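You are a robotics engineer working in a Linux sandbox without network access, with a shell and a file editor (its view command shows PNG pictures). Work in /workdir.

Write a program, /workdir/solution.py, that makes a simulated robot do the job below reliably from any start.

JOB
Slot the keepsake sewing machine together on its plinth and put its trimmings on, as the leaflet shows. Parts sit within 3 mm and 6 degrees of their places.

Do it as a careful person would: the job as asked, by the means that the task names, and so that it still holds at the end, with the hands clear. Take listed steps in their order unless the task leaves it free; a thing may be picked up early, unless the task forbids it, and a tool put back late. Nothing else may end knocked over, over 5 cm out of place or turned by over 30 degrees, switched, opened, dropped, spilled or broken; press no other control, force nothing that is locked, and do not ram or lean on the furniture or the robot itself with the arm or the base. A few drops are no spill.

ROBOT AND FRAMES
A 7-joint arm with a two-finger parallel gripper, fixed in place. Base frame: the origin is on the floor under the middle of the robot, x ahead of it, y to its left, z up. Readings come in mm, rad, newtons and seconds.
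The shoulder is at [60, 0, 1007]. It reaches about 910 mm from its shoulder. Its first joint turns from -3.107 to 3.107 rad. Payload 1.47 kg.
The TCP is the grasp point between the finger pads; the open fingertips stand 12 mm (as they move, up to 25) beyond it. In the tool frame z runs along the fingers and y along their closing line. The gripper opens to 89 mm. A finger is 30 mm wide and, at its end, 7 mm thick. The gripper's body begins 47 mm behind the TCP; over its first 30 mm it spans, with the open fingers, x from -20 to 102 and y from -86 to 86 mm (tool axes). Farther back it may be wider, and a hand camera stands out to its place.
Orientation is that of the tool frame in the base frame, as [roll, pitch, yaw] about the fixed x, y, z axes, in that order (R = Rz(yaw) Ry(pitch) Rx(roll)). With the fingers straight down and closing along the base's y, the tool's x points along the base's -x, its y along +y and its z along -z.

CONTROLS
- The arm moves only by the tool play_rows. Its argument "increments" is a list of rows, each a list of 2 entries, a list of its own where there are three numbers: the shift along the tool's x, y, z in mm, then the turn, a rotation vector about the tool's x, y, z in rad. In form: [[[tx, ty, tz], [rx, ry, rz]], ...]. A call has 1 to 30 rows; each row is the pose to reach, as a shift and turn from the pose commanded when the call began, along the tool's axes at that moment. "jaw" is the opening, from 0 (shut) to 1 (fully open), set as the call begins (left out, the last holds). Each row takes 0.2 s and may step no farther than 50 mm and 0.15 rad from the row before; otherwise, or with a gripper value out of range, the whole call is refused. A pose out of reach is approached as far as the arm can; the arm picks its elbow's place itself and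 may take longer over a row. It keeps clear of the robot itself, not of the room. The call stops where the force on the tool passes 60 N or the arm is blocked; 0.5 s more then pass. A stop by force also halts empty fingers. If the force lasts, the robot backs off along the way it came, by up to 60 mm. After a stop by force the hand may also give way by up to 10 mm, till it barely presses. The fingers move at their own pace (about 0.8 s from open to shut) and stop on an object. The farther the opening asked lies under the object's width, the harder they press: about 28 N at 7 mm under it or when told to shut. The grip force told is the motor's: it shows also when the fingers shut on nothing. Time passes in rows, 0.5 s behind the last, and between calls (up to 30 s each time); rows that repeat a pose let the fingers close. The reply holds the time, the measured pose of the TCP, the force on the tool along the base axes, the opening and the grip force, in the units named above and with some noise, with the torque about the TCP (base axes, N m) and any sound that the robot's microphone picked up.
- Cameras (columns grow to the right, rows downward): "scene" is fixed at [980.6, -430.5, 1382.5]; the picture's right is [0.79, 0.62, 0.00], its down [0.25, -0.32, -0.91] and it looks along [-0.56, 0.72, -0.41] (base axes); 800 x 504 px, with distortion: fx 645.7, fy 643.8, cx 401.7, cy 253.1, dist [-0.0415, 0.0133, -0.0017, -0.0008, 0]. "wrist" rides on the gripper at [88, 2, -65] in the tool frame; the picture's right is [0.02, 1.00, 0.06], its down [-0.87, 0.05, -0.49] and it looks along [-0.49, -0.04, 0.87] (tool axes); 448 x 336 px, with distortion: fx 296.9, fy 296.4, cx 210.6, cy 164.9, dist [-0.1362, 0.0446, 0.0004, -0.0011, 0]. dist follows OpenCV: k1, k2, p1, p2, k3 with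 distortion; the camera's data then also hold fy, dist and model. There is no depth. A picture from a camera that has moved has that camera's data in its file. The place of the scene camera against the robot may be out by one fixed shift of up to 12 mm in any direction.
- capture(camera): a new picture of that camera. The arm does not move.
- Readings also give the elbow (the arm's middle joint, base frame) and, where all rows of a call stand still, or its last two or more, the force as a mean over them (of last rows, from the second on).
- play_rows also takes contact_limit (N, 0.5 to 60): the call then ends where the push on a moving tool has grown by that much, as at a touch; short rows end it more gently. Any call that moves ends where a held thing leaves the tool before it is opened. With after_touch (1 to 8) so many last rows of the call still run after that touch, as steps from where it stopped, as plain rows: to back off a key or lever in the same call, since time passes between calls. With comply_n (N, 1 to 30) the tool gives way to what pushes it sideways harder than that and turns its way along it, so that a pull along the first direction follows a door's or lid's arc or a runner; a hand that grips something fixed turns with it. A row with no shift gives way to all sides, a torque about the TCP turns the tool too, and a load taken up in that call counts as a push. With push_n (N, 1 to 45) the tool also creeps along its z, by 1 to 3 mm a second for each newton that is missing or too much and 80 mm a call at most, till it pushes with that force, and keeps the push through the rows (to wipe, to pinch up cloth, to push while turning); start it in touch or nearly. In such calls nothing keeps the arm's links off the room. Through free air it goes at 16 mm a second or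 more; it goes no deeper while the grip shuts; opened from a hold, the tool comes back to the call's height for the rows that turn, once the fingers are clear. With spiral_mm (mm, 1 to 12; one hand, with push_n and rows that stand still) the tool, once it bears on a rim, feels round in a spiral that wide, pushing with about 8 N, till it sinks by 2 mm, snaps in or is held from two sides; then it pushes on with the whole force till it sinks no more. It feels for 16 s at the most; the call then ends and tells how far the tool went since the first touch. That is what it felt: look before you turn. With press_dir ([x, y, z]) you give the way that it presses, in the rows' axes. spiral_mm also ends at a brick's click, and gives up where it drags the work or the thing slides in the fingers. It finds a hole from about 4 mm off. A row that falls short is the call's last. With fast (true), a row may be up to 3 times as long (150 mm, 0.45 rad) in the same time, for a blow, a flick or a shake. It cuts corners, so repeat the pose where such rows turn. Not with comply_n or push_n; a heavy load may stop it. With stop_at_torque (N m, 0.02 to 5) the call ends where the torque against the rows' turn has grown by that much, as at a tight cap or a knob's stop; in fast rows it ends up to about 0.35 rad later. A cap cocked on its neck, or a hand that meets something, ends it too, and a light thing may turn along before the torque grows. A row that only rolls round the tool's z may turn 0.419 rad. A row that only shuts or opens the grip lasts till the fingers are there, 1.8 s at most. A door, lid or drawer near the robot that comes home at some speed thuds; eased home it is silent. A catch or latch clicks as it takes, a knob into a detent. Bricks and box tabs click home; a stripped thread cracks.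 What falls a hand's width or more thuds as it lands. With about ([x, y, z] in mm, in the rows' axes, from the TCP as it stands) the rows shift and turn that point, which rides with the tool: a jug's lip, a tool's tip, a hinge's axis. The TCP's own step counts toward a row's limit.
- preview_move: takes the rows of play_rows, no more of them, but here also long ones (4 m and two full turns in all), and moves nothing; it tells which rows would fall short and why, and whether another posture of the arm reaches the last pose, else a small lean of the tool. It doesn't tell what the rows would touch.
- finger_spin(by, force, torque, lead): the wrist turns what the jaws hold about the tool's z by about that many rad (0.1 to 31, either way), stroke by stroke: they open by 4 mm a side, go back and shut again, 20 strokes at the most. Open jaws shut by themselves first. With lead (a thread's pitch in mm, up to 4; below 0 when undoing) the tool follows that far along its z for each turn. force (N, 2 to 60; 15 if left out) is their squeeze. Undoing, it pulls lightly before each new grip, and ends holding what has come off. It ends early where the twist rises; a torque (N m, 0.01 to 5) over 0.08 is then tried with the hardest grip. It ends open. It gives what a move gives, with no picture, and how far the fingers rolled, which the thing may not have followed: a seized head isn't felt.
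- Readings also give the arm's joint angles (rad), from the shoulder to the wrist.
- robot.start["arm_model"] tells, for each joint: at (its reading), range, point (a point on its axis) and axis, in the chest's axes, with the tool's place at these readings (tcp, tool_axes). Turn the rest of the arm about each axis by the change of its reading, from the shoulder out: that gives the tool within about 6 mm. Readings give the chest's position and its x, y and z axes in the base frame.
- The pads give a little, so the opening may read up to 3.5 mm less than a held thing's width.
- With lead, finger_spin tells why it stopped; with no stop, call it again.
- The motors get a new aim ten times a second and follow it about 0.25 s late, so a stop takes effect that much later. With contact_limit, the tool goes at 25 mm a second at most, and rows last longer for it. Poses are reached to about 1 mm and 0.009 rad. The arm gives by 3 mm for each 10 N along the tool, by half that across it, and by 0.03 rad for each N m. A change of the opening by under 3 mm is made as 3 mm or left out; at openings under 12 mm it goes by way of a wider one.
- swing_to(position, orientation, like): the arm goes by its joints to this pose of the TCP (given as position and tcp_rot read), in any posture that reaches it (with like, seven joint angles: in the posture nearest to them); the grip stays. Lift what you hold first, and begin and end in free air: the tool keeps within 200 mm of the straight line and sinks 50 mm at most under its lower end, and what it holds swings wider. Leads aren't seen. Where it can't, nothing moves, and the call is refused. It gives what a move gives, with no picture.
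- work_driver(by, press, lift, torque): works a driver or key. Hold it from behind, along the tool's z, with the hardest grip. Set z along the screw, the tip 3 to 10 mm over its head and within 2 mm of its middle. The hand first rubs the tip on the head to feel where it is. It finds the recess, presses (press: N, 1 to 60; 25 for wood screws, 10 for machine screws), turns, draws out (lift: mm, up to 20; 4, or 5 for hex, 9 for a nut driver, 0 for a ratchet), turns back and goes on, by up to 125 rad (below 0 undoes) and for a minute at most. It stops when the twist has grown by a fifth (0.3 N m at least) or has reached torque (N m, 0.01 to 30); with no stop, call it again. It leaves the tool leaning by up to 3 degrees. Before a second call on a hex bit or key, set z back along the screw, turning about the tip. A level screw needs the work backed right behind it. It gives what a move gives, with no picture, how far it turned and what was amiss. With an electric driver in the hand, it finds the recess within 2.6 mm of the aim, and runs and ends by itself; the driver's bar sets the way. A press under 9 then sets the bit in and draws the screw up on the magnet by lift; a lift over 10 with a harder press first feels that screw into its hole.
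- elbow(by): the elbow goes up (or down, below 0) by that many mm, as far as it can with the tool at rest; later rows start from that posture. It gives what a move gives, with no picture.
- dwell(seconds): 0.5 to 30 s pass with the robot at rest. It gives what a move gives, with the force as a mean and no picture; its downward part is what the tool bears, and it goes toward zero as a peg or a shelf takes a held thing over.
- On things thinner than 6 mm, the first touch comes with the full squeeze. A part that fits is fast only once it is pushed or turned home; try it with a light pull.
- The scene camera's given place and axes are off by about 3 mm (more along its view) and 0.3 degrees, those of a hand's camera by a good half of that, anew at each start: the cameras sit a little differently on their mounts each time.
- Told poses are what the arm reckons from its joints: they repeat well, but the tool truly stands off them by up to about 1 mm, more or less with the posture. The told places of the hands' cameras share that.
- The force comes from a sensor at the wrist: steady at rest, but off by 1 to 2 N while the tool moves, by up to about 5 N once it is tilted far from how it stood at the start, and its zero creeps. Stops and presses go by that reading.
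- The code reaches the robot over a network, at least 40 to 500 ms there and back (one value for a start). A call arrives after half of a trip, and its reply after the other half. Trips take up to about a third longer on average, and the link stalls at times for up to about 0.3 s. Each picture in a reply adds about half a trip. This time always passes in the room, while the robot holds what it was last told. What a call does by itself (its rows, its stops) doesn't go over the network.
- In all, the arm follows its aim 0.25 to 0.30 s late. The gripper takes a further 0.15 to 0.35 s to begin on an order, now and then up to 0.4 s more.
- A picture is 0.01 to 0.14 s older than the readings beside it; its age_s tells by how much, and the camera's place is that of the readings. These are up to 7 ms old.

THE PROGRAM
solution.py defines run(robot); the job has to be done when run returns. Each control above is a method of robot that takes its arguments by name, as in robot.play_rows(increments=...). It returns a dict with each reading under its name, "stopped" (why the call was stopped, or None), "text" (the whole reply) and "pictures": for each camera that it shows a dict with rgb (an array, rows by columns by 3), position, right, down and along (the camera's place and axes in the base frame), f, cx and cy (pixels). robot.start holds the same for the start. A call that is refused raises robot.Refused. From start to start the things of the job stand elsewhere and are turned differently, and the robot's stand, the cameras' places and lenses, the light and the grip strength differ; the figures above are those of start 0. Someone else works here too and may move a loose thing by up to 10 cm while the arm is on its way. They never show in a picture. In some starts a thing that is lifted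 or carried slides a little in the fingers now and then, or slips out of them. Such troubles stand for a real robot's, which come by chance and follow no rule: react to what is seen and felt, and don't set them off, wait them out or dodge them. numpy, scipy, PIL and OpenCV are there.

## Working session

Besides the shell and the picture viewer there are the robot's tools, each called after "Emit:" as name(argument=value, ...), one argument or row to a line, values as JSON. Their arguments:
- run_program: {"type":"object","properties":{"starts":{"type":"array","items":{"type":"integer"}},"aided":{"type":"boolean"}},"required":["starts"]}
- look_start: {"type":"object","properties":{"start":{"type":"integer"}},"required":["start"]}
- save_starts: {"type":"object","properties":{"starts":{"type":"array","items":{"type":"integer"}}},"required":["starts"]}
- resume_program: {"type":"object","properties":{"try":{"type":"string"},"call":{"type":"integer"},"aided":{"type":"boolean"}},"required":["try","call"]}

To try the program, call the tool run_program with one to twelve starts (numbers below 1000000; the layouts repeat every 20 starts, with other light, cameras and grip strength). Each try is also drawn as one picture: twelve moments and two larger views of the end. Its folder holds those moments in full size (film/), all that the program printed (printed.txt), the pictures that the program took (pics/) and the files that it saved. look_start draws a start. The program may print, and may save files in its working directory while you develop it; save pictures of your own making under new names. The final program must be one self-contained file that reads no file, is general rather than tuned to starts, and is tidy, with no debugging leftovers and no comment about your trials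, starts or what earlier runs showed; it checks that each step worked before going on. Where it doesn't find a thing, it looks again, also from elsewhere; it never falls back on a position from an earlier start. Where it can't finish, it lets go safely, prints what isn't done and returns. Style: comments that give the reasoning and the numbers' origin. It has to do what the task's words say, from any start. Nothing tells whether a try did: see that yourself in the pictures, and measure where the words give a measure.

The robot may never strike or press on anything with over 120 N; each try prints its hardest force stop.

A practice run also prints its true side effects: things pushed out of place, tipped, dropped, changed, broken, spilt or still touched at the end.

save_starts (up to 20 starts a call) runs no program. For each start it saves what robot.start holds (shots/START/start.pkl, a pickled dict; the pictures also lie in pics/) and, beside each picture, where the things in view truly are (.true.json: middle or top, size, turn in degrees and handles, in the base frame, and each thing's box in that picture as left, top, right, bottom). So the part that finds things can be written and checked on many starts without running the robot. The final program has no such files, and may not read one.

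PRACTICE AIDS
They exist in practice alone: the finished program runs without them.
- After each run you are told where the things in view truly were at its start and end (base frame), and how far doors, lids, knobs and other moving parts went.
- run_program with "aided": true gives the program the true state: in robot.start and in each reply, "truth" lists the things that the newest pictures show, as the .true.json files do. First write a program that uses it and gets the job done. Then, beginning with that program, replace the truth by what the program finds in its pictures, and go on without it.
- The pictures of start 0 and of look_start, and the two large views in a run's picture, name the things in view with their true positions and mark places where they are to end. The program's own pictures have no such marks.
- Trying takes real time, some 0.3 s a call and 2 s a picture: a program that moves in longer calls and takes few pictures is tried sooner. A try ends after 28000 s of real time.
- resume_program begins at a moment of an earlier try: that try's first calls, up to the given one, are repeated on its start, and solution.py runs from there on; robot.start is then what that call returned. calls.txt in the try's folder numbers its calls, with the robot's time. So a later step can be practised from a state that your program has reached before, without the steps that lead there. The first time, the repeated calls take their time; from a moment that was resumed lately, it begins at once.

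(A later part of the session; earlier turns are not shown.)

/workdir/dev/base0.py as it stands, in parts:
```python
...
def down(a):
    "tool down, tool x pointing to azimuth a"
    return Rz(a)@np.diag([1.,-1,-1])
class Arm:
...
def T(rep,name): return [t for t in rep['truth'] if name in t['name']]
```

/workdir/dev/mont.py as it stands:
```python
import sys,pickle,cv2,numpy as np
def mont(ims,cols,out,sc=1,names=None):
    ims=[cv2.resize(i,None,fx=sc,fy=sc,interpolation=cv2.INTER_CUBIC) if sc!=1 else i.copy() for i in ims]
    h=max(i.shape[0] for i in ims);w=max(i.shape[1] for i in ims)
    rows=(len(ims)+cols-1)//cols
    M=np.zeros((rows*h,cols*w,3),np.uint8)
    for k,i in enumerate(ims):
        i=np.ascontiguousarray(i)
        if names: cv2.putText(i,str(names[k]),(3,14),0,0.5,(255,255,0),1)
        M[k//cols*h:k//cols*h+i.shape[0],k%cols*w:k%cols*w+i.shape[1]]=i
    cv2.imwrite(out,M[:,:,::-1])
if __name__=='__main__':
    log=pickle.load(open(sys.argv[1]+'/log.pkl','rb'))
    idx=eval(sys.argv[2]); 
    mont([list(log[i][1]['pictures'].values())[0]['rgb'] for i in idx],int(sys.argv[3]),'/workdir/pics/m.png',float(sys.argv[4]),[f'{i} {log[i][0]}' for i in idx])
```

Emit:
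run_program(
  starts=[1,11],
  aided=true,
)

```text
start 1: the program ran to its end; ended at 135 s after 102 calls; force stops 0; side effects: none; picture: runs/005_start1/film.png
truly, at the start (base frame, mm): slotted plinth middle [426.0, 371.0, 748.0], turned -42.0 degrees; machine side middle [314.0, 526.0, 786.0], turned -34.0 degrees; machine side middle [287.0, 487.0, 786.0], turned -34.0 degrees; pink head plate middle [286.0, 426.0, 758.0], turned 146.0 degrees; hand wheel middle [218.0, 472.0, 761.0], turned 146.0 degrees; heart sign middle [224.0, 406.0, 759.0], turned 146.0 degrees; spool deck middle [656.0, 235.0, 757.0], turned -26.0 degrees; yellow miniature spool middle [404.0, 229.0, 745.0], turned -107.0 degrees; purple miniature spool middle [421.0, 477.0, 745.0], turned -79.0 degrees; pink pincushion middle [519.0, 183.0, 747.0], turned -90.0 degrees; silver thimble middle [563.0, 234.0, 744.0], turned -11.0 degrees; grey parts stand middle [266.0, 468.0, 742.0], turned -34.0 degrees; small cream petal ring middle [124.0, 536.0, 742.0], turned 26.0 degrees; leaf spray middle [219.0, 626.0, 740.0], turned -43.0 degrees; keepsake leaflet middle [592.0, 490.0, 888.0], turned -43.0 degrees
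truly, at the end (base frame, mm): slotted plinth middle [426.0, 371.0, 748.0], turned -42.0 degrees; machine side middle [314.0, 526.0, 786.0], turned -34.0 degrees; machine side middle [287.0, 486.0, 787.0], turned -34.0 degrees; pink head plate middle [286.0, 425.0, 758.0], turned 146.0 degrees; hand wheel middle [217.0, 472.0, 761.0], turned 146.0 degrees; heart sign middle [224.0, 405.0, 759.0], turned 146.0 degrees; yellow miniature spool middle [404.0, 229.0, 745.0], turned -107.0 degrees; purple miniature spool middle [421.0, 477.0, 745.0], turned -79.0 degrees; small cream petal ring middle [124.0, 536.0, 742.0], turned 26.0 degrees; large red petal ring middle [62.0, 594.0, 742.0], turned -20.0 degrees; small purple petal ring middle [130.0, 674.0, 742.0], turned 3.0 degrees; leaf spray middle [219.0, 626.0, 740.0], turned -43.0 degrees; grey parts stand middle [266.0, 468.0, 742.0], turned -34.0 degrees; boxed gift middle [9.0, 742.0, 769.0], turned -51.0 degrees; flower leaflet middle [144.0, 904.0, 888.0], turned -43.0 degrees
80.] err [0.9 0.4 2.1] [ 0.0003 -0.0002  0.0054] None [0.1, 0.4, 0.1] 4.1 [1.239, -0.112, -0.052, 2.121, -0.005, 1.133, 1.778] 107.4 []
move [224. 406. 813.] err [-0.3 -0.4 -0.4] [ 0.0024  0.0008 -0.0036] None [-0.1, 0.0, -0.3] 4.1 [1.337, 0.15, -0.148, 2.358, 0.038, 0.635, 1.756] 109.2 []
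move [224. 406. 808.] err [ 0.3  0.7 -0.6] [ 0.0024  0.0008 -0.0016] None [0.0, 0.2, -0.1] 4.1 [1.333, 0.166, -0.147, 2.354, 0.044, 0.621, 1.751] 111.0 []
move [224. 406. 793.] err [ 0.  -0.4  0.3] [-0.008  -0.0055  0.0054] None [0.7, 0.8, 0.9] 4.1 [1.333, 0.201, -0.143, 2.36, 0.037, 0.586, 1.751] 112.7 []
time_s: 112.7
position: [224.0, 405.6, 793.3]
tcp_rot: [3.138, -0.009, -0.588]
ft_force: [0.7, 0.8, 0.9]
torque: [0.03, -0.03, -0.02]
finger_gap: 4.1
gripper_force: 25.8
joint angles: [1.333, 0.201, -0.143, 2.36, 0.037, 0.586, 1.751]
elbow: [93.0, 105.0, 1284.1]
joints allow a turn about the tool's z of: [1.396, -5.585]
chest position: [-0.1, 0.2, 1007.1]
chest axes: [[1.0, 0.0, 0.0], [0.0, 1.0, 0.0], [0.0, 0.0, 1.0]]
jaw 18 18.0 0.2 [0.0, 0.2, 0.3] 114.0
move [224. 406. 950.] err [ 0.5 -1.  -0.3] [ 0.0017 -0.0011  0.    ] None [0.5, 0.2, -0.3] 18.0 [1.312, -0.086, -0.12, 2.187, -0.021, 1.044, 1.791] 115.5 []
jaw 4 4.1 0.0 [-0.2, 0.2, -0.4] 116.8
move [ 33.4 492.3 922.3] err [ 0.59  0.94 -1.23] [-0.0073 -0.0077 -0.0045] None [0.1, -0.1, -1.0] 4.1 [1.494, 0.133, 0.138, 2.016, -0.031, 1.0, 2.066] 118.8 []
jaw 30 30.0 0.1 [0.3, 0.0, -0.3] 120.8
move [ 33.4 492.3 922.3] err [-0.01  0.44 -0.23] [-0.0033  0.0015 -0.0045] None [0.2, 0.1, -0.2] 30.0 [1.491, 0.126, 0.14, 2.023, -0.019, 0.997, 2.058] 121.7 []
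jaw 60 60.0 0.1 [0.4, 0.2, -0.1] 123.6
move [ 33.4 492.3 922.3] err [-0.31 -0.56 -0.23] [-0.0033  0.0015 -0.0045] None [0.3, 0.1, 0.0] 60.0 [1.491, 0.124, 0.14, 2.026, -0.019, 0.995, 2.058] 124.5 []
jaw 18 17.5 0.1 [0.3, 0.2, -0.1] 126.6
move [ 33.4 492.3 922.3] err [-0.21 -0.16  0.47] [ 0.0041 -0.0006  0.0031] None [0.3, -0.1, -0.2] 17.5 [1.429, 0.122, 0.204, 2.03, -0.03, 0.99, 1.274] 128.5 []
move [ 33.4 492.3 922.3] err [ 0.39  0.34 -0.03] [ 0.0025  0.0006 -0.0023] None [0.0, -0.1, -0.4] 17.5 [1.367, 0.126, 0.265, 2.028, -0.038, 0.991, 0.497] 130.7 []
move [ 33.4 492.3 922.3] err [-0.31  0.04 -0.13] [-0.0006  0.0015  0.0003] None [0.2, 0.0, -0.3] 17.5 [1.407, 0.126, 0.225, 2.028, -0.03, 0.993, -0.295] 132.9 []
move [ 33.4 492.3 922.3] err [ 0.39 -0.26 -0.03] [-0.0015  0.0006 -0.0011] None [0.3, 0.1, -0.1] 17.5 [1.342, 0.127, 0.291, 2.026, -0.042, 0.993, -1.072] 135.1 []

start 11: the program ran to its end; ended at 129 s after 80 calls; force stops 0; side effects: none; picture: runs/005_start11/film.png
truly, at the start (base frame, mm): slotted plinth middle [434.0, 332.0, 758.0], turned 130.0 degrees; machine side middle [307.0, 517.0, 797.0], turned -39.0 degrees; machine side middle [277.0, 480.0, 797.0], turned -39.0 degrees; pink head plate middle [271.0, 419.0, 769.0], turned -39.0 degrees; hand wheel middle [207.0, 471.0, 772.0], turned -39.0 degrees; heart sign middle [208.0, 405.0, 769.0], turned 141.0 degrees; spool deck middle [478.0, 164.0, 755.0], turned 77.0 degrees; yellow miniature spool middle [303.0, 264.0, 755.0], turned -22.0 degrees; purple miniature spool middle [396.0, 147.0, 755.0], turned 52.0 degrees; pink pincushion middle [631.0, 208.0, 757.0], turned 33.0 degrees; silver thimble middle [380.0, 230.0, 755.0], turned 54.0 degrees; keepsake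 leaflet middle [518.0, 474.0, 892.0], turned -47.0 degrees; grey parts stand middle [255.0, 463.0, 752.0], turned -39.0 degrees; grey rest middle [564.0, 185.0, 753.0], turned -65.0 degrees; leaf spray middle [209.0, 662.0, 751.0], turned -52.0 degrees; small cream petal ring middle [101.0, 588.0, 753.0], turned 17.0 degrees
truly, at the end (base frame, mm): slotted plinth middle [434.0, 332.0, 758.0], turned 130.0 degrees; machine side middle [307.0, 517.0, 797.0], turned -39.0 degrees; machine side middle [277.0, 480.0, 797.0], turned -39.0 degrees; pink head plate middle [271.0, 419.0, 769.0], turned -39.0 degrees; hand wheel middle [207.0, 471.0, 772.0], turned -39.0 degrees; heart sign middle [208.0, 405.0, 769.0], turned 141.0 degrees; spool deck middle [478.0, 164.0, 755.0], turned 77.0 degrees; yellow miniature spool middle [303.0, 264.0, 755.0], turned -22.0 degrees; purple miniature spool middle [396.0, 147.0, 755.0], turned 52.0 degrees; pink pincushion middle [631.0, 208.0, 757.0], turned 33.0 degrees; silver thimble middle [380.0, 230.0, 755.0], turned 54.0 degrees; keepsake leaflet middle [518.0, 474.0, 892.0], turned -47.0 degrees; grey parts stand middle [255.0, 463.0, 752.0], turned -39.0 degrees; grey rest middle [564.0, 185.0, 753.0], turned -65.0 degrees; leaf spray middle [209.0, 662.0, 751.0], turned -52.0 degrees; small cream petal ring middle [101.0, 588.0, 753.0], turned 17.0 degrees
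1 ] None [0.0, 0.2, 0.1] 88.8 [-0.133, -0.323, 0.93, 2.578, 0.365, 0.798, 2.71] 100.2 []
move [297.9 264.7 858.1] err [0.23 0.28 0.07] [ 0.002  -0.0091  0.0034] None [-0.2, 0.1, 0.2] 88.8 [0.283, -0.473, 0.757, 2.896, 0.892, 0.29, 2.361] 101.5 []
move [297.9 264.7 798.1] err [-0.87 -0.02 -0.33] [-0.0051  0.0061 -0.0007] None [-0.1, 0.3, 0.3] 88.8 [0.461, -0.068, 0.663, 2.841, 1.229, -0.08, 2.03] 102.5 []
move [297.9 264.7 878.1] err [ 0.23 -0.62  0.57] [ 0.0062 -0.     -0.002 ] None [-0.3, -0.1, 0.0] 88.8 [-0.293, -0.559, 1.1, 2.55, 0.618, 0.962, 2.555] 104.9 []
move [636.7 218.6 801.9] err [0.43 2.1  0.53] [-0.0003  0.0047  0.007 ] None [-0.1, 0.4, 0.5] 88.8 [-2.169, -0.887, 2.309, 1.515, 0.714, 1.068, 2.159] 107.3 []
move [625.1 218.5 801.9] err [ 0.25 -1.7   0.43] [ 0.0002 -0.0059 -0.001 ] None [-0.1, 0.2, 0.1] 88.8 [-2.238, -0.77, 2.459, 1.611, 0.564, 0.96, 1.232] 109.7 []
move [625.4 216.8 862.3] err [-0.4  0.8 -0.5] [ 0.0013 -0.0006 -0.002 ] None [-0.1, -0.1, 0.0] 88.8 [-2.211, -0.682, 2.409, 1.574, 0.499, 1.073, 1.272] 111.1 []
move [625.  217.6 861.8] err [-0.1  0.5  0.5] [-0.0007  0.0025 -0.004 ] None [-0.1, 0.0, 0.0] 88.8 [-2.101, -0.775, 2.227, 1.546, 0.654, 1.15, 2.194] 113.3 []
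move [625.9 208.7 860.1] err [ 0.13 -0.52 -0.53] [-0.005   0.0005  0.0034] None [-0.3, 0.0, 0.1] 88.8 [-2.1, -0.529, 2.337, 1.941, 0.983, 0.661, 1.761] 114.7 []
move [625.9 208.7 800.1] err [ 0.03 -0.22  0.27] [ 0.0036 -0.0026 -0.0039] None [-0.2, -0.5, 0.2] 88.8 [-2.189, -0.63, 2.461, 1.937, 1.154, 0.578, 1.625] 115.7 []
move [625.9 208.7 880.1] err [-0.27  0.48 -0.83] [ 0.0021 -0.0022  0.003 ] None [-0.1, 0.2, 0.1] 88.8 [-2.112, -0.733, 2.229, 1.552, 0.618, 1.162, 2.189] 117.2 []
move [422.5 319.2 843.6] err [ 0.48 -0.67  0.32] [-0.0031 -0.0009  0.001 ] None [-0.3, -0.1, 0.0] 88.8 [-1.393, -0.431, 2.058, 2.136, 0.506, 0.86, 2.559] 119.0 []
move [444.7 318.5 843.6] err [0.01 0.4  0.02] [-0.0054 -0.0002 -0.003 ] None [0.2, -0.4, 0.3] 88.8 [-1.696, -0.365, 2.349, 2.079, 0.346, 0.834, 1.25] 121.8 []
move [448.2 341.7 843.6] err [0.08 0.69 0.22] [0.0027 0.0023 0.007 ] None [-0.2, -0.1, 0.2] 88.8 [-1.908, -0.361, 2.594, 2.011, 0.257, 0.836, -0.164] 124.8 []
move [422.5 344.9 843.6] err [-0.64 -0.25  0.62] [ 0.0038  0.0033 -0.005 ] None [0.0, 0.1, 0.0] 88.8 [-1.911, -0.291, 2.649, 2.089, 0.197, 0.803, -1.777] 128.2 []
move [421.9 344.6 904.2] err [ 0.1 -0.5 -0.8] [ 0.    -0.    -0.004] None [-0.1, 0.3, -0.3] 88.8 [-1.857, -0.194, 2.588, 2.026, 0.131, 0.953, -1.728] 129.3 []
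```

```bash
cd /workdir; python dev/mont.py runs/005_start1 "[3,8,13,18,20,27]" 2 1; cp pics/m.png pics/m1.png;python dev/mont.py runs/005_start1 "[0,1,2,21,5,6,7,23,10,11,12,25,15,16,17]" 4 1; cp pics/m.png pics/m2.png; python dev/mont.py runs/005_start11 "[0,2,4,5,9,10,14,15,19,20,22,25]" 4 1
```

```text
(no output)
```

View /workdir/pics/m1.png

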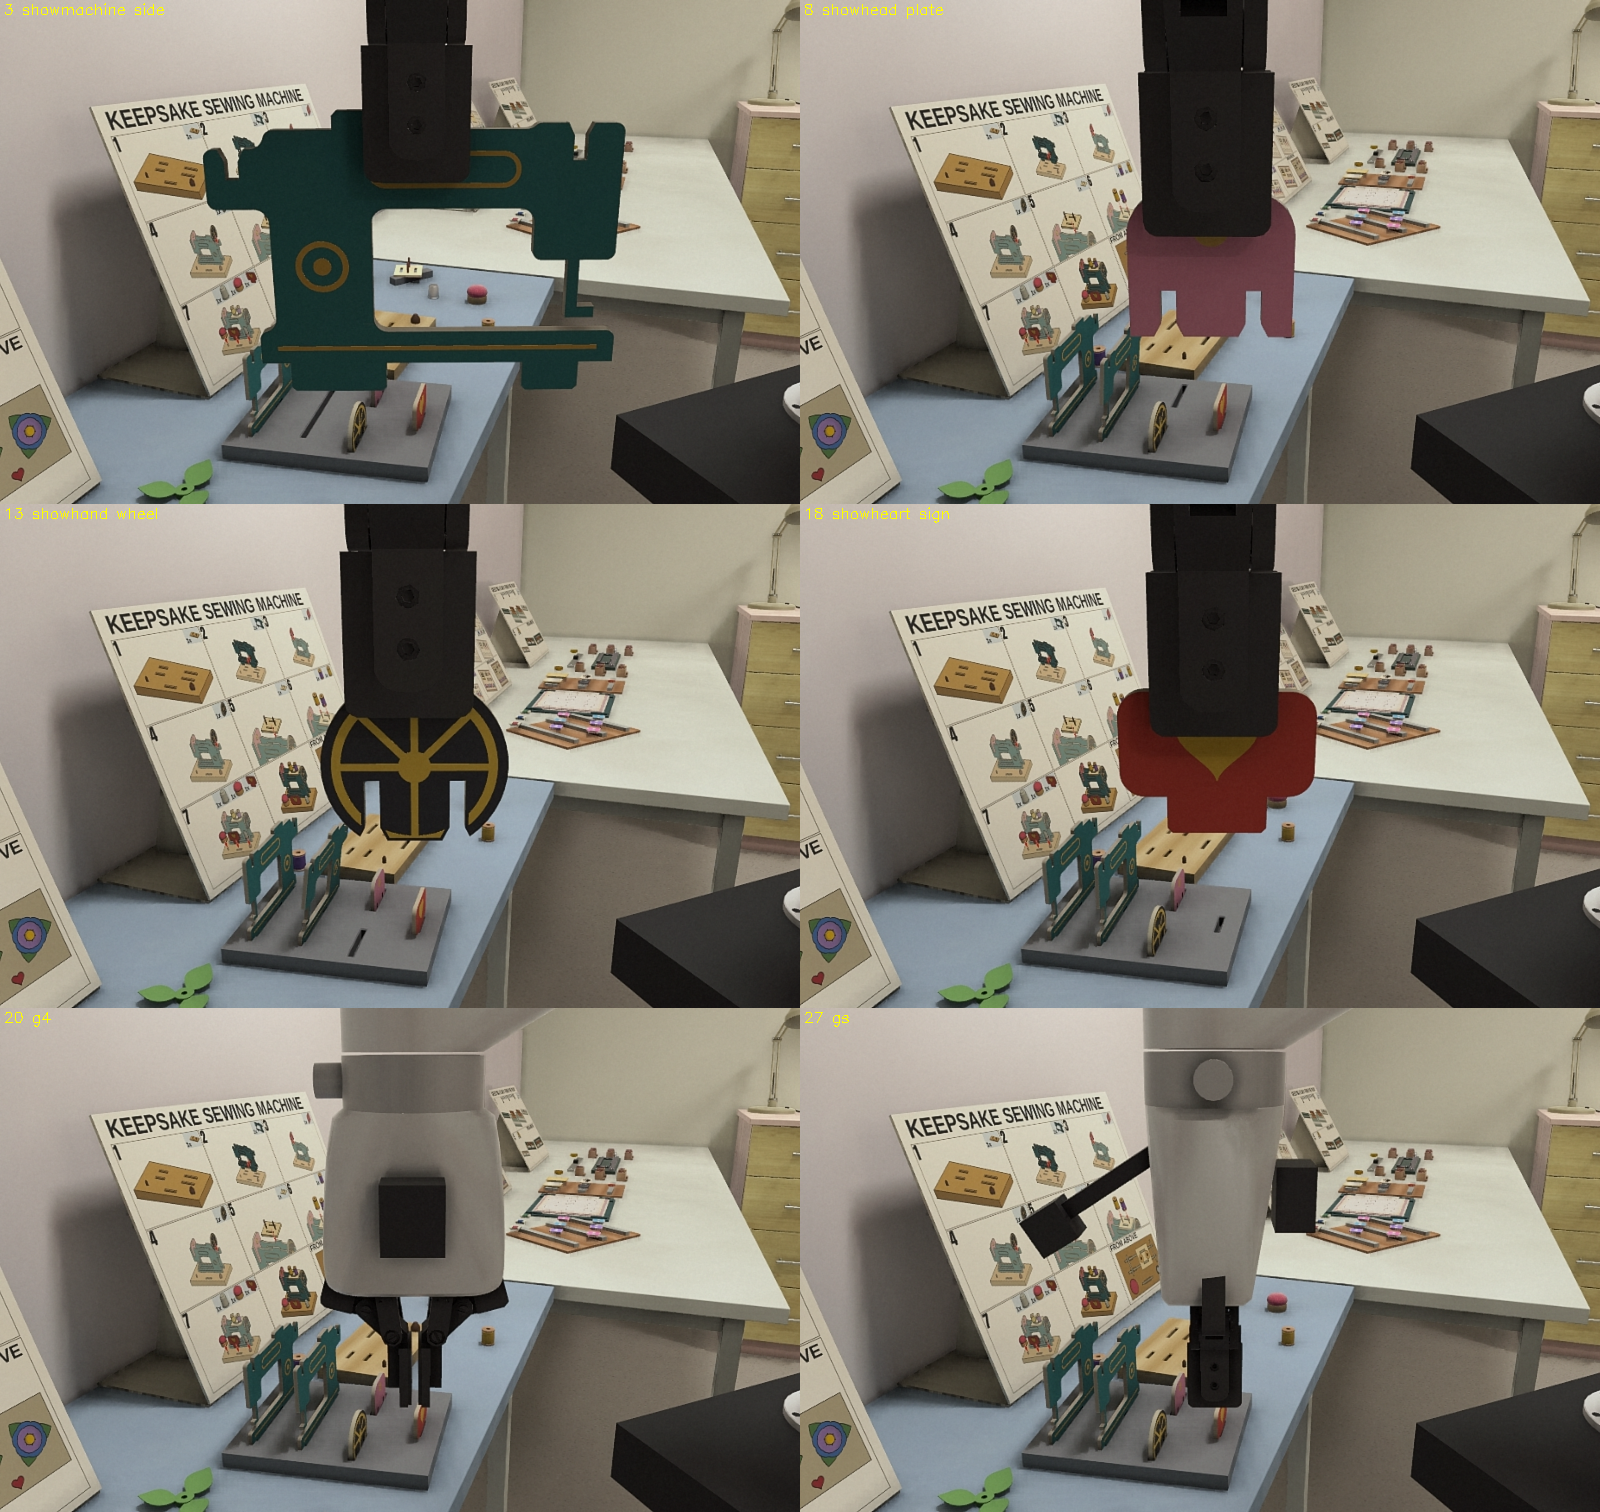

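View /workdir/pics/m2.png

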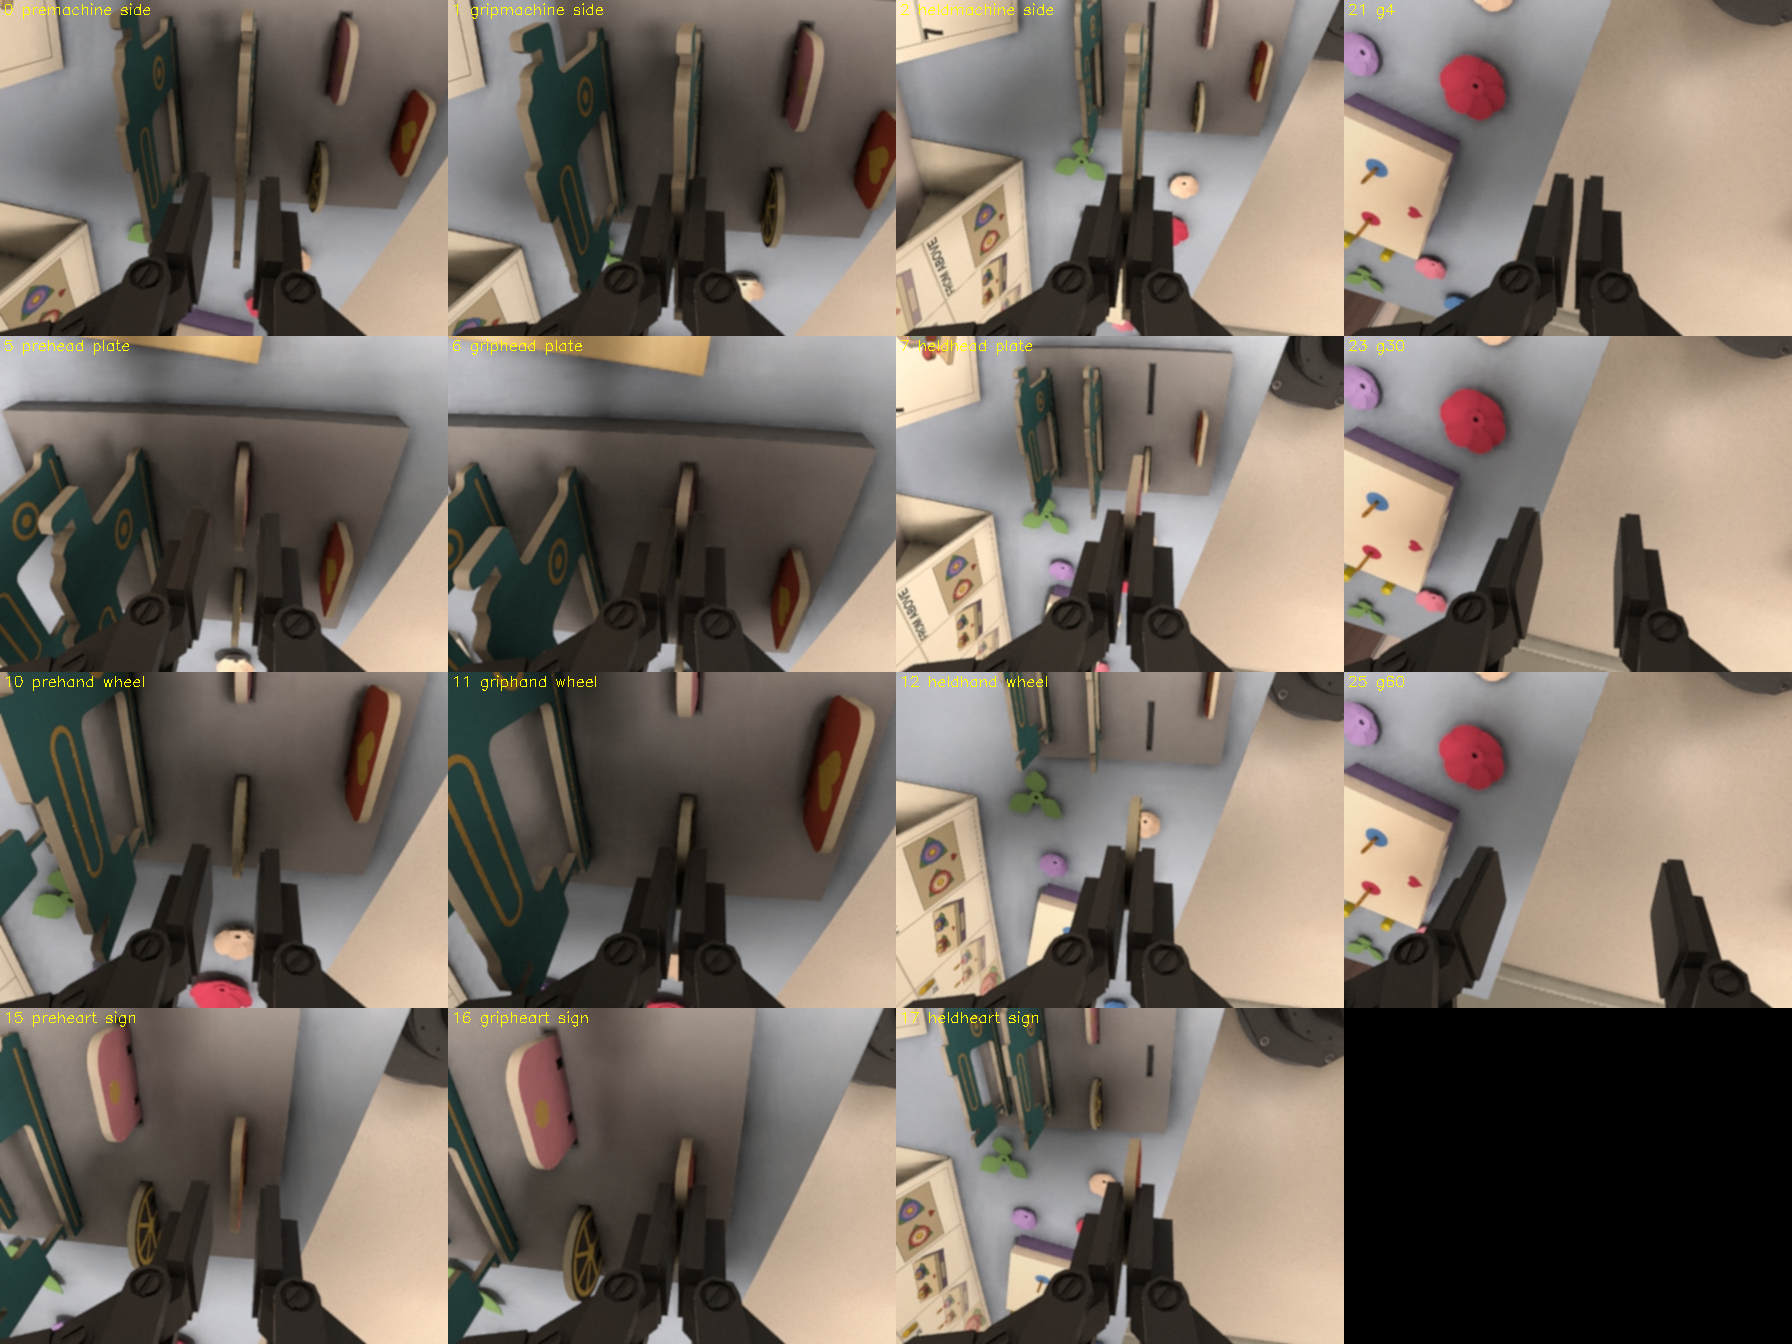

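View /workdir/pics/m.png

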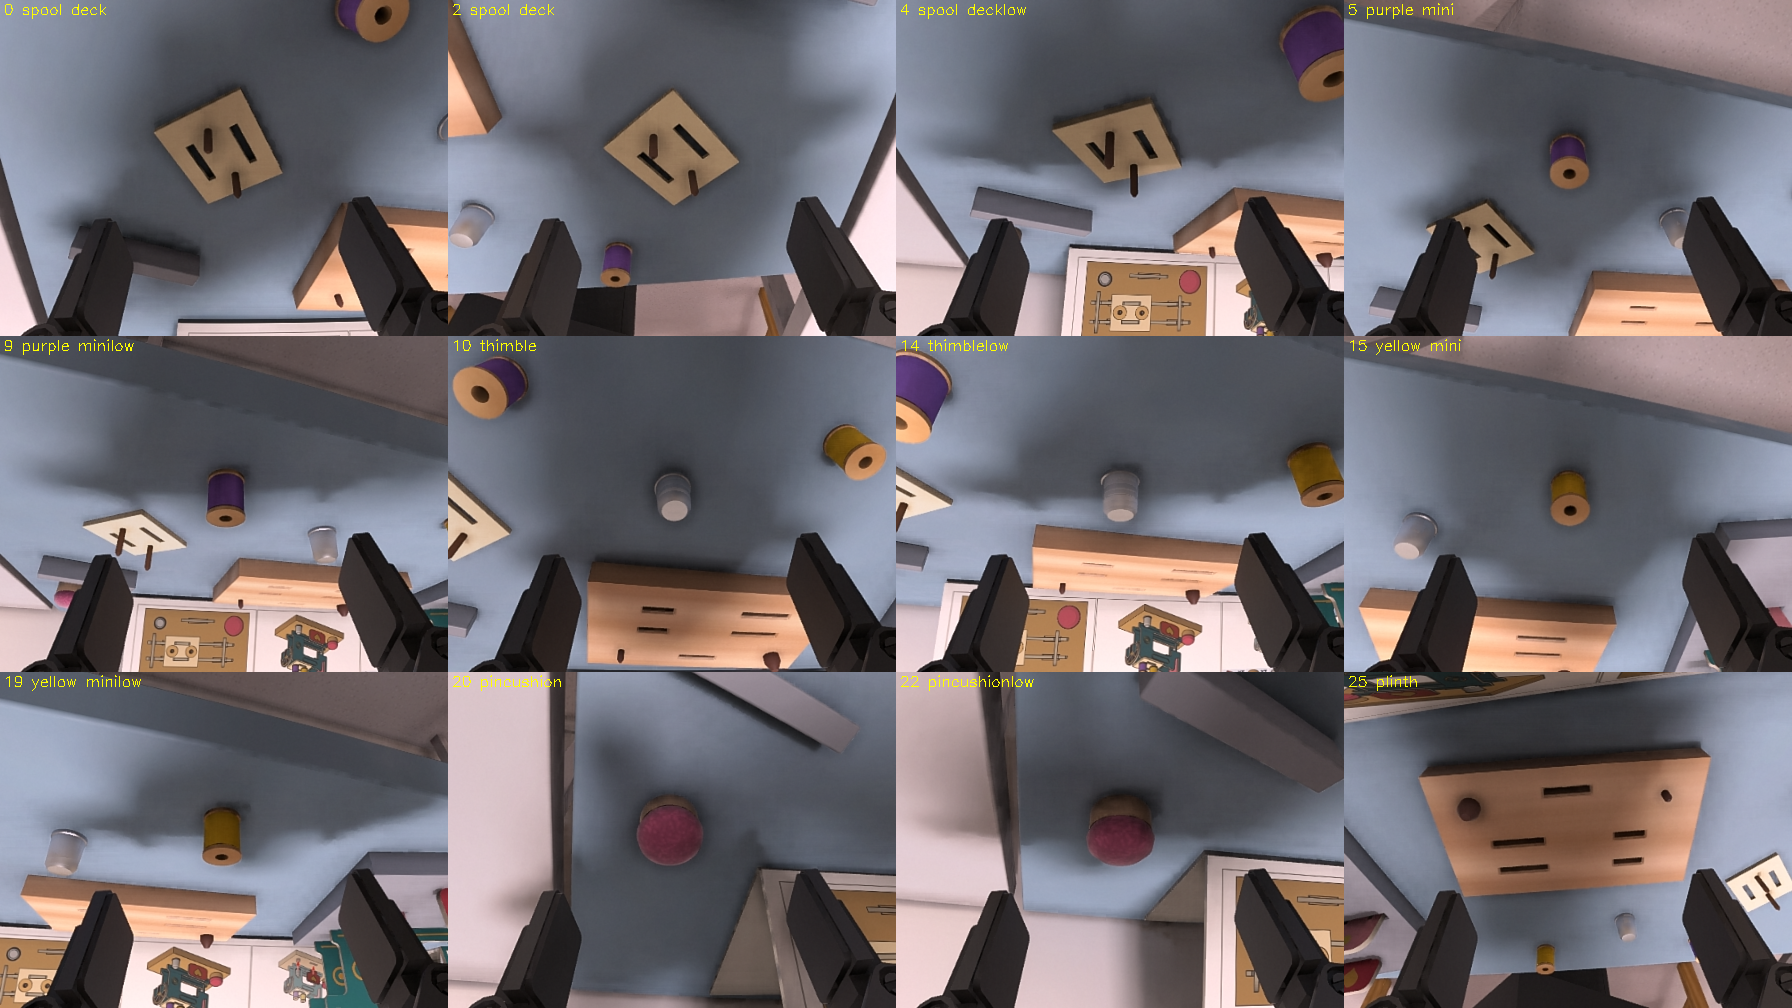

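```bash
cd /workdir; cat > dev/rect.py <<'EOF'
import numpy as np,cv2,pickle
from scipy.spatial.transform import Rotation as Ro
from mont import mont
def proj(pic,P):
    R=Ro.from_matrix(np.array([pic['right'],pic['down'],pic['along']])).as_matrix()
    c=(P-pic['position'])@R.T; x=c[...,0]/c[...,2]; y=c[...,1]/c[...,2]
    k1,k2,p1,p2,k3=pic['dist']; r=x*x+y*y; g=1+k1*r+k2*r*r
    return np.stack([pic['f']*(x*g+2*p1*x*y+p2*(r+2*x*x))+pic['cx'],pic['fy']*(y*g+p1*(r+2*y*y)+2*p2*x*y)+pic['cy']],-1)
def rect(pic,o,ex,ey,xr,yr,s,grid=10,gain=1):
    X,Y=np.meshgrid(np.arange(xr[0],xr[1],1/s),np.arange(yr[1],yr[0],-1/s))
    uv=proj(pic,o+X[...,None]*ex+Y[...,None]*ey).astype(np.float32)
    im=cv2.remap(pic['rgb'],uv[...,0],uv[...,1],cv2.INTER_CUBIC)
    im=(255*(im/255.)**(1/gain)).astype(np.uint8)
    if grid:
        ov=im.copy()
        for x in range(int(np.ceil(xr[0]/grid))*grid,int(xr[1]),grid):
            u=int(round((x-xr[0])*s)); cv2.line(ov,(u,0),(u,9999),(255,255,255),1)
        for y in range(int(np.ceil(yr[0]/grid))*grid,int(yr[1]),grid):
            v=int(round((yr[1]-y)*s)); cv2.line(ov,(0,v),(9999,v),(255,255,255),1)
        im=cv2.addWeighted(im,.7,ov,.3,0)
        for x in range(int(np.ceil(xr[0]/grid))*grid,int(xr[1]),grid): cv2.putText(im,str(x),(int((x-xr[0])*s)+1,10),0,.35,(255,255,0))
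        for y in range(int(np.ceil(yr[0]/grid))*grid,int(yr[1]),grid): cv2.putText(im,str(y),(0,int((yr[1]-y)*s)-1),0,.35,(255,255,0))
    return im
def load(r): return pickle.load(open(f'/workdir/runs/{r}/log.pkl','rb'))
EOF
cd dev; python - <<'EOF'
from rect import *
L=load('005_start1')
ims=[]
for i,xr,yr,s in [(3,(-75,75),(-108,2),10),(8,(-30,30),(-68,-8),10),(13,(-30,30),(-68,-8),10),(18,(-30,30),(-68,-8),10)]:
    d=L[i][1]; R=Ro.from_euler('xyz',d['tcp_rot']).as_matrix(); pic=d['pictures']['scene']; p=np.array(d['position'])
    sg=np.sign((pic['position']-p)@R[:,1])
    ims.append(rect(pic,p+sg*2*R[:,1],R[:,0],-R[:,2],xr,yr,s,5,1.3))
    print([ (t['name'],t['size'],np.round(R.T@(t['centre']-p),1)) for t in d['truth'] if t['centre'][2]>950])
cv2.imwrite('../pics/m1.png',ims[0][...,::-1]); mont(ims[1:],3,'../pics/m2.png')
ims=[]
for i,ax in [(20,1),(22,1),(24,1),(27,0)]:
    d=L[i][1]; R=Ro.from_euler('xyz',d['tcp_rot']).as_matrix(); pic=d['pictures']['scene']; p=np.array(d['position'])
    ims.append(rect(pic,p,R[:,ax],-R[:,2],(-20,90) if ax else (-80,130),(-30,190),3.3,10,1.5))
cv2.imwrite('../pics/m.png',np.hstack([i[:720] for i in ims])[...,::-1])
EOF
```

```text
[('machine side', [132.0, 4.0, 95.0], array([ 0.2, -0.1, 52.1]))]
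[('pink head plate', [44.0, 4.0, 40.0], array([-0.6,  0.2, 36.7]))]
[('hand wheel', [50.0, 4.0, 46.0], array([-0.7,  0.2, 38.9]))]
[('heart sign', [52.0, 4.0, 39.0], array([-0.4,  0.2, 34.7]))]
```

View /workdir/pics/m1.png

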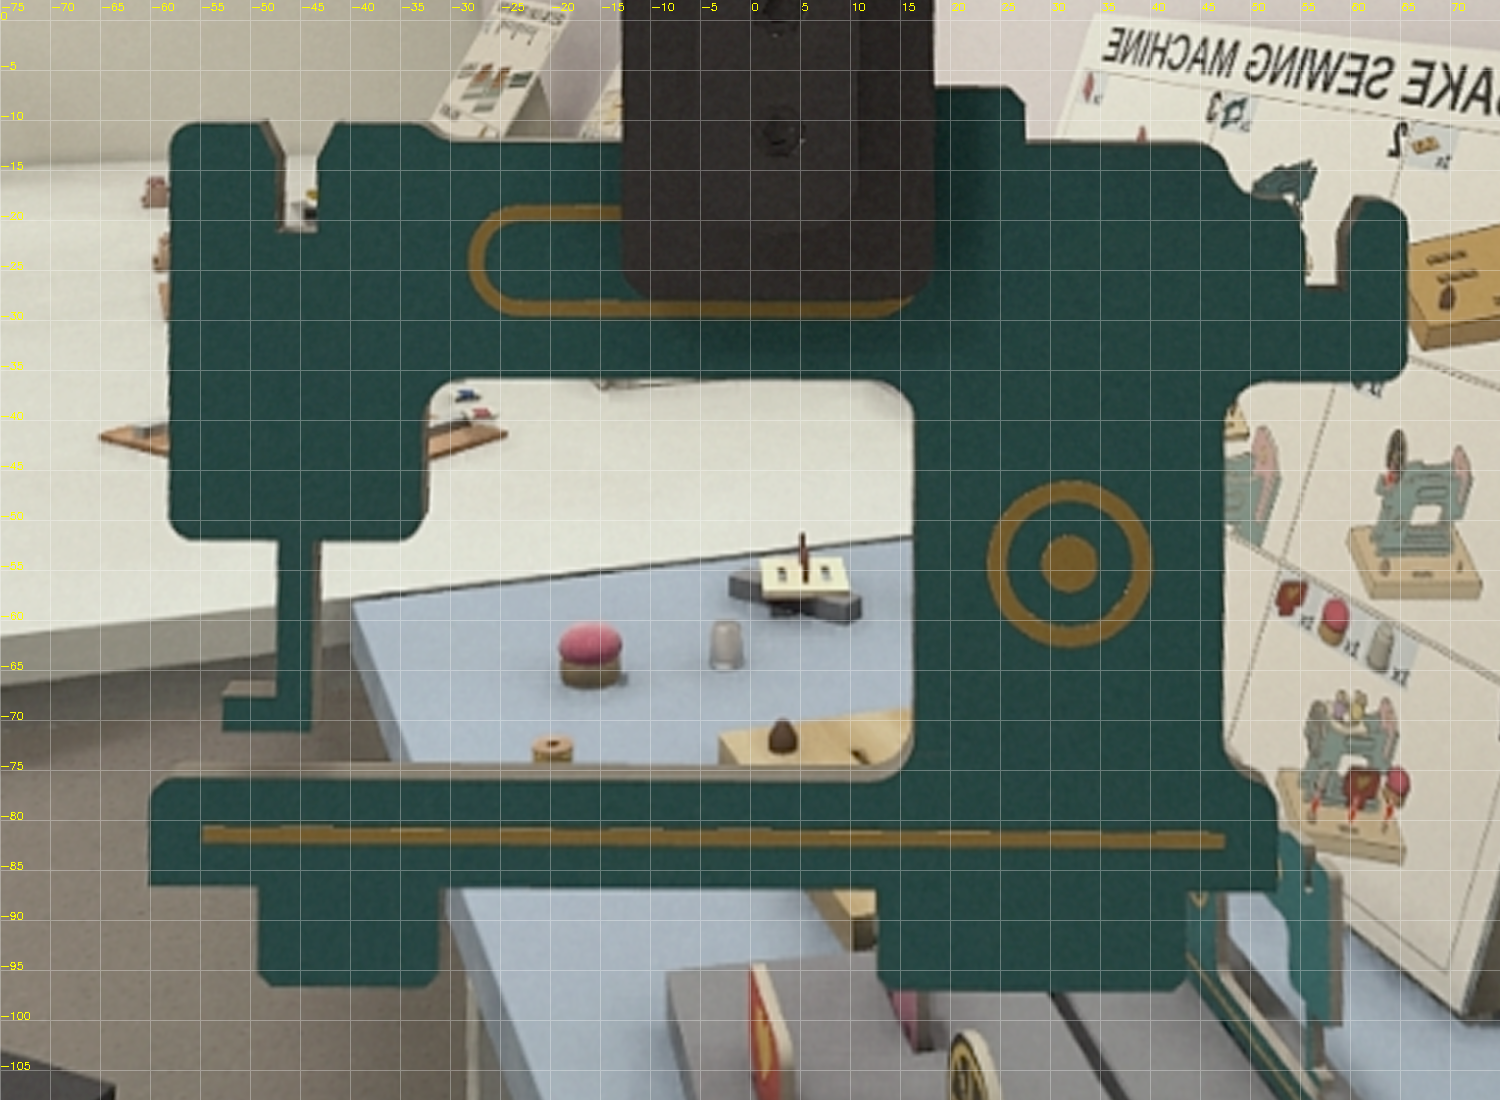

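View /workdir/pics/m2.png

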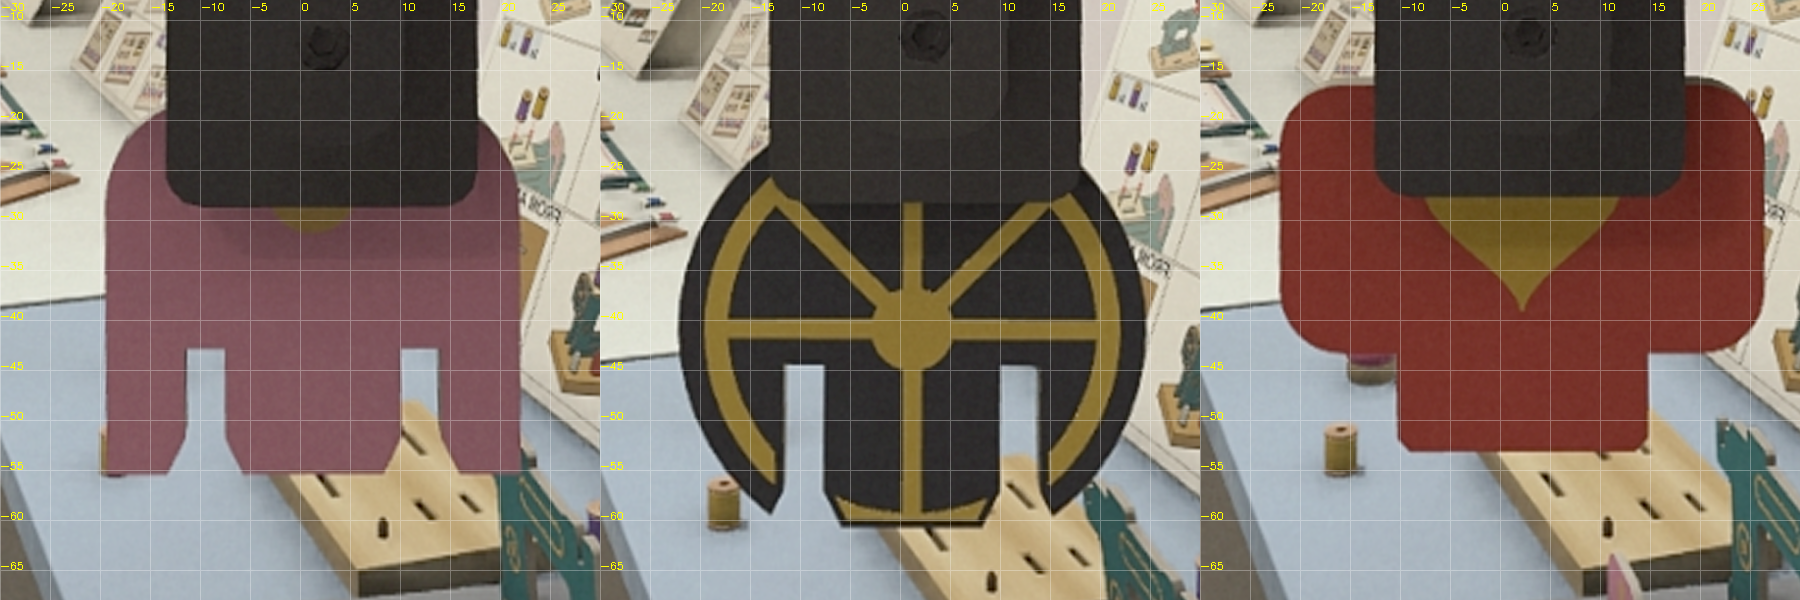

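View /workdir/pics/m.png

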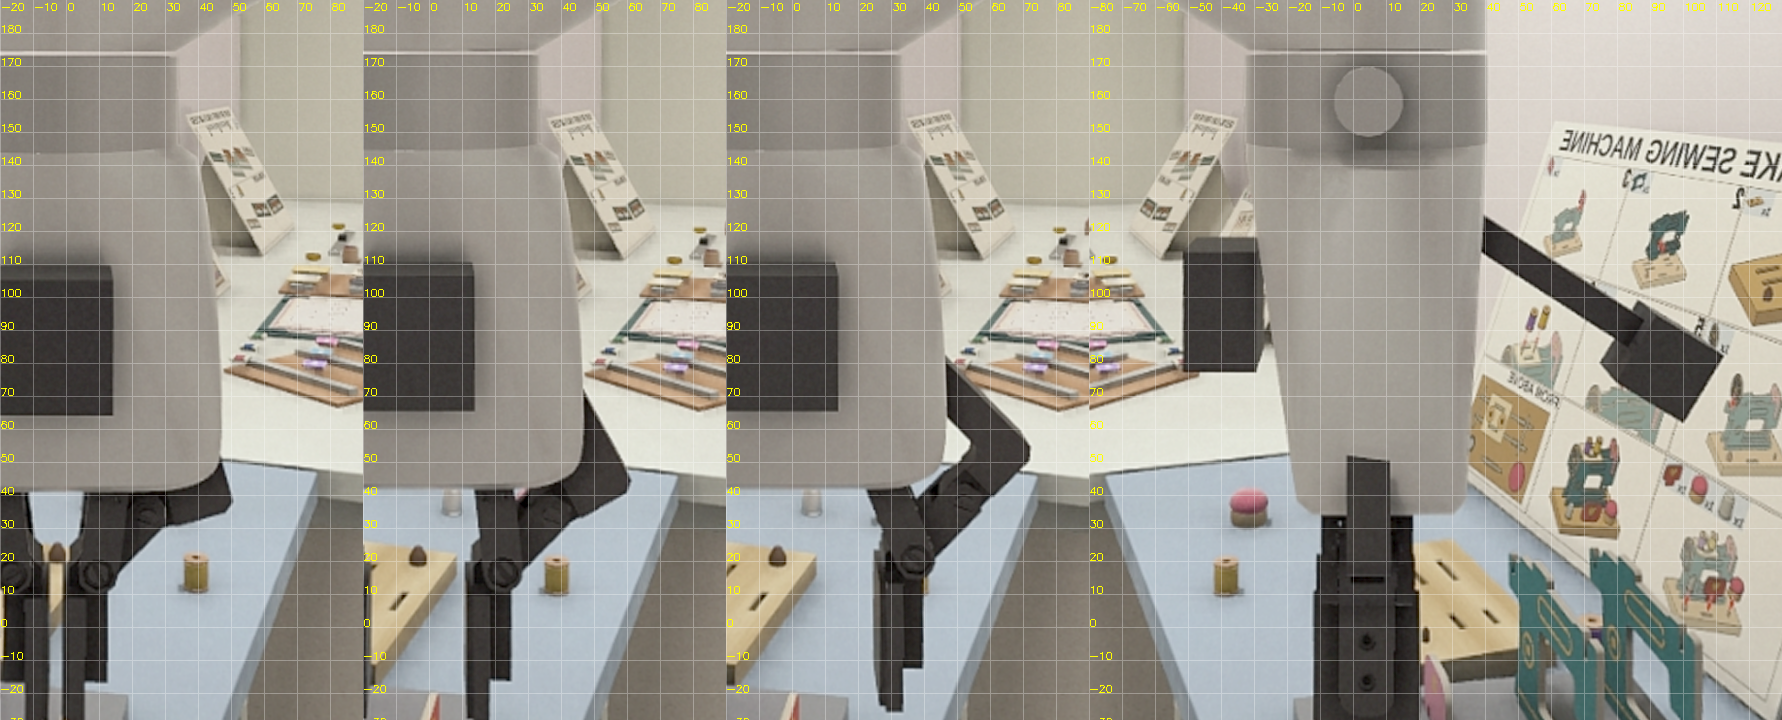

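```bash
cd /workdir/dev; python - <<'EOF'
from rect import *
def ax(d): a=np.radians(d); return np.array([np.cos(a),np.sin(a),0])*.958,np.array([-np.sin(a),np.cos(a),0])*.958
L4=load('004_start11');L=load('005_start11')
a=rect(L4[11][1]['pictures']['wrist'],np.array([434,332,760.]),*ax(130),(-90,90),(-55,55),7,10)
b=rect(L4[9][1]['pictures']['wrist'],np.array([434,332,760.]),*ax(130),(-90,90),(-55,-15),7,10)
cv2.imwrite('../pics/m1.png',np.vstack([a,b])[...,::-1])
ims=[rect(L[i][1]['pictures']['wrist'],np.array([478,164,748.5]),*ax(77),(-32,32),(-28,28),7,5,1.3) for i in range(4)]
for i,c in [(4,[478,164]),(9,[396,147]),(14,[380,230]),(22,[631,208])]:
    p=L[i][1]['pictures']['wrist']; c=np.array(c+[755.]); u=c-p['position'];u/=np.linalg.norm(u); ex=np.cross(u,[0,0,1]);ex/=np.linalg.norm(ex)
    ims.append(rect(p,c-[0,0,10.4],ex*.958,np.array([0,0,.958]),(-22,22),(-10,30),10,5,1.4))
mont(ims,4,'../pics/m2.png')
EOF
cd ..; cat dev/base0.py > solution.py; cat >> solution.py <<'EOF'
def run(robot):
    a=Arm(robot)
    P,R=a.p,a.R
    def go(p,R2,n=None,**kw):
        nonlocal P,R
        d=R.T@(np.array(p)-P); w=Ro.from_matrix(R.T@R2).as_rotvec()
        n=n or int(max(1,np.ceil(np.linalg.norm(d)/40),np.ceil(np.linalg.norm(w)/.14)))
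        hold=kw.pop('hold',0)
        a.last=robot.play_rows(increments=[[list(d*k/n),list(w*k/n)] for k in list(range(1,n+1))+[n]*hold],**kw)
        P,R=np.array(p,float),R2
        print(np.round(d,1),'err',np.round(a.p-P,2),np.round(1000*Ro.from_matrix(a.R@R.T).as_rotvec()),a.last['ft_force'],a.last['time_s'])
    print(robot.preview_move(increments=[[[0,0,100],[0,0,0]],[[-600,0,100],[0,0,0]]]))
    print(robot.preview_move(increments=[[[0,0,100],[0,0,0]],[[0,0,100],[0,0,-2]]]))
    print(robot.preview_move(increments=[[[0,0,100],[0,0,0]],[[0,0,100],[0,0,2]]]))
    go([400,300,900],down(2.0))
    for k in range(3): go(P,R)
    for k in range(5): go(P+[.2,0,0],R)
    for k in range(5): go(P+[-.5,0,0],R)
    for k in range(6): go(P+[0,0,-2],R)
    for k in range(3): go(P+[0,0,-10],R,5,hold=3)
    for k in range(2): go(P+[0,0,-10],R,5,contact_limit=3)
    for k in range(2): go(P+[0,0,10],R,5,contact_limit=3)
    for k in range(2): go(P+[0,0,-10],R,5,contact_limit=3)
EOF
```

```text
(no output)
```

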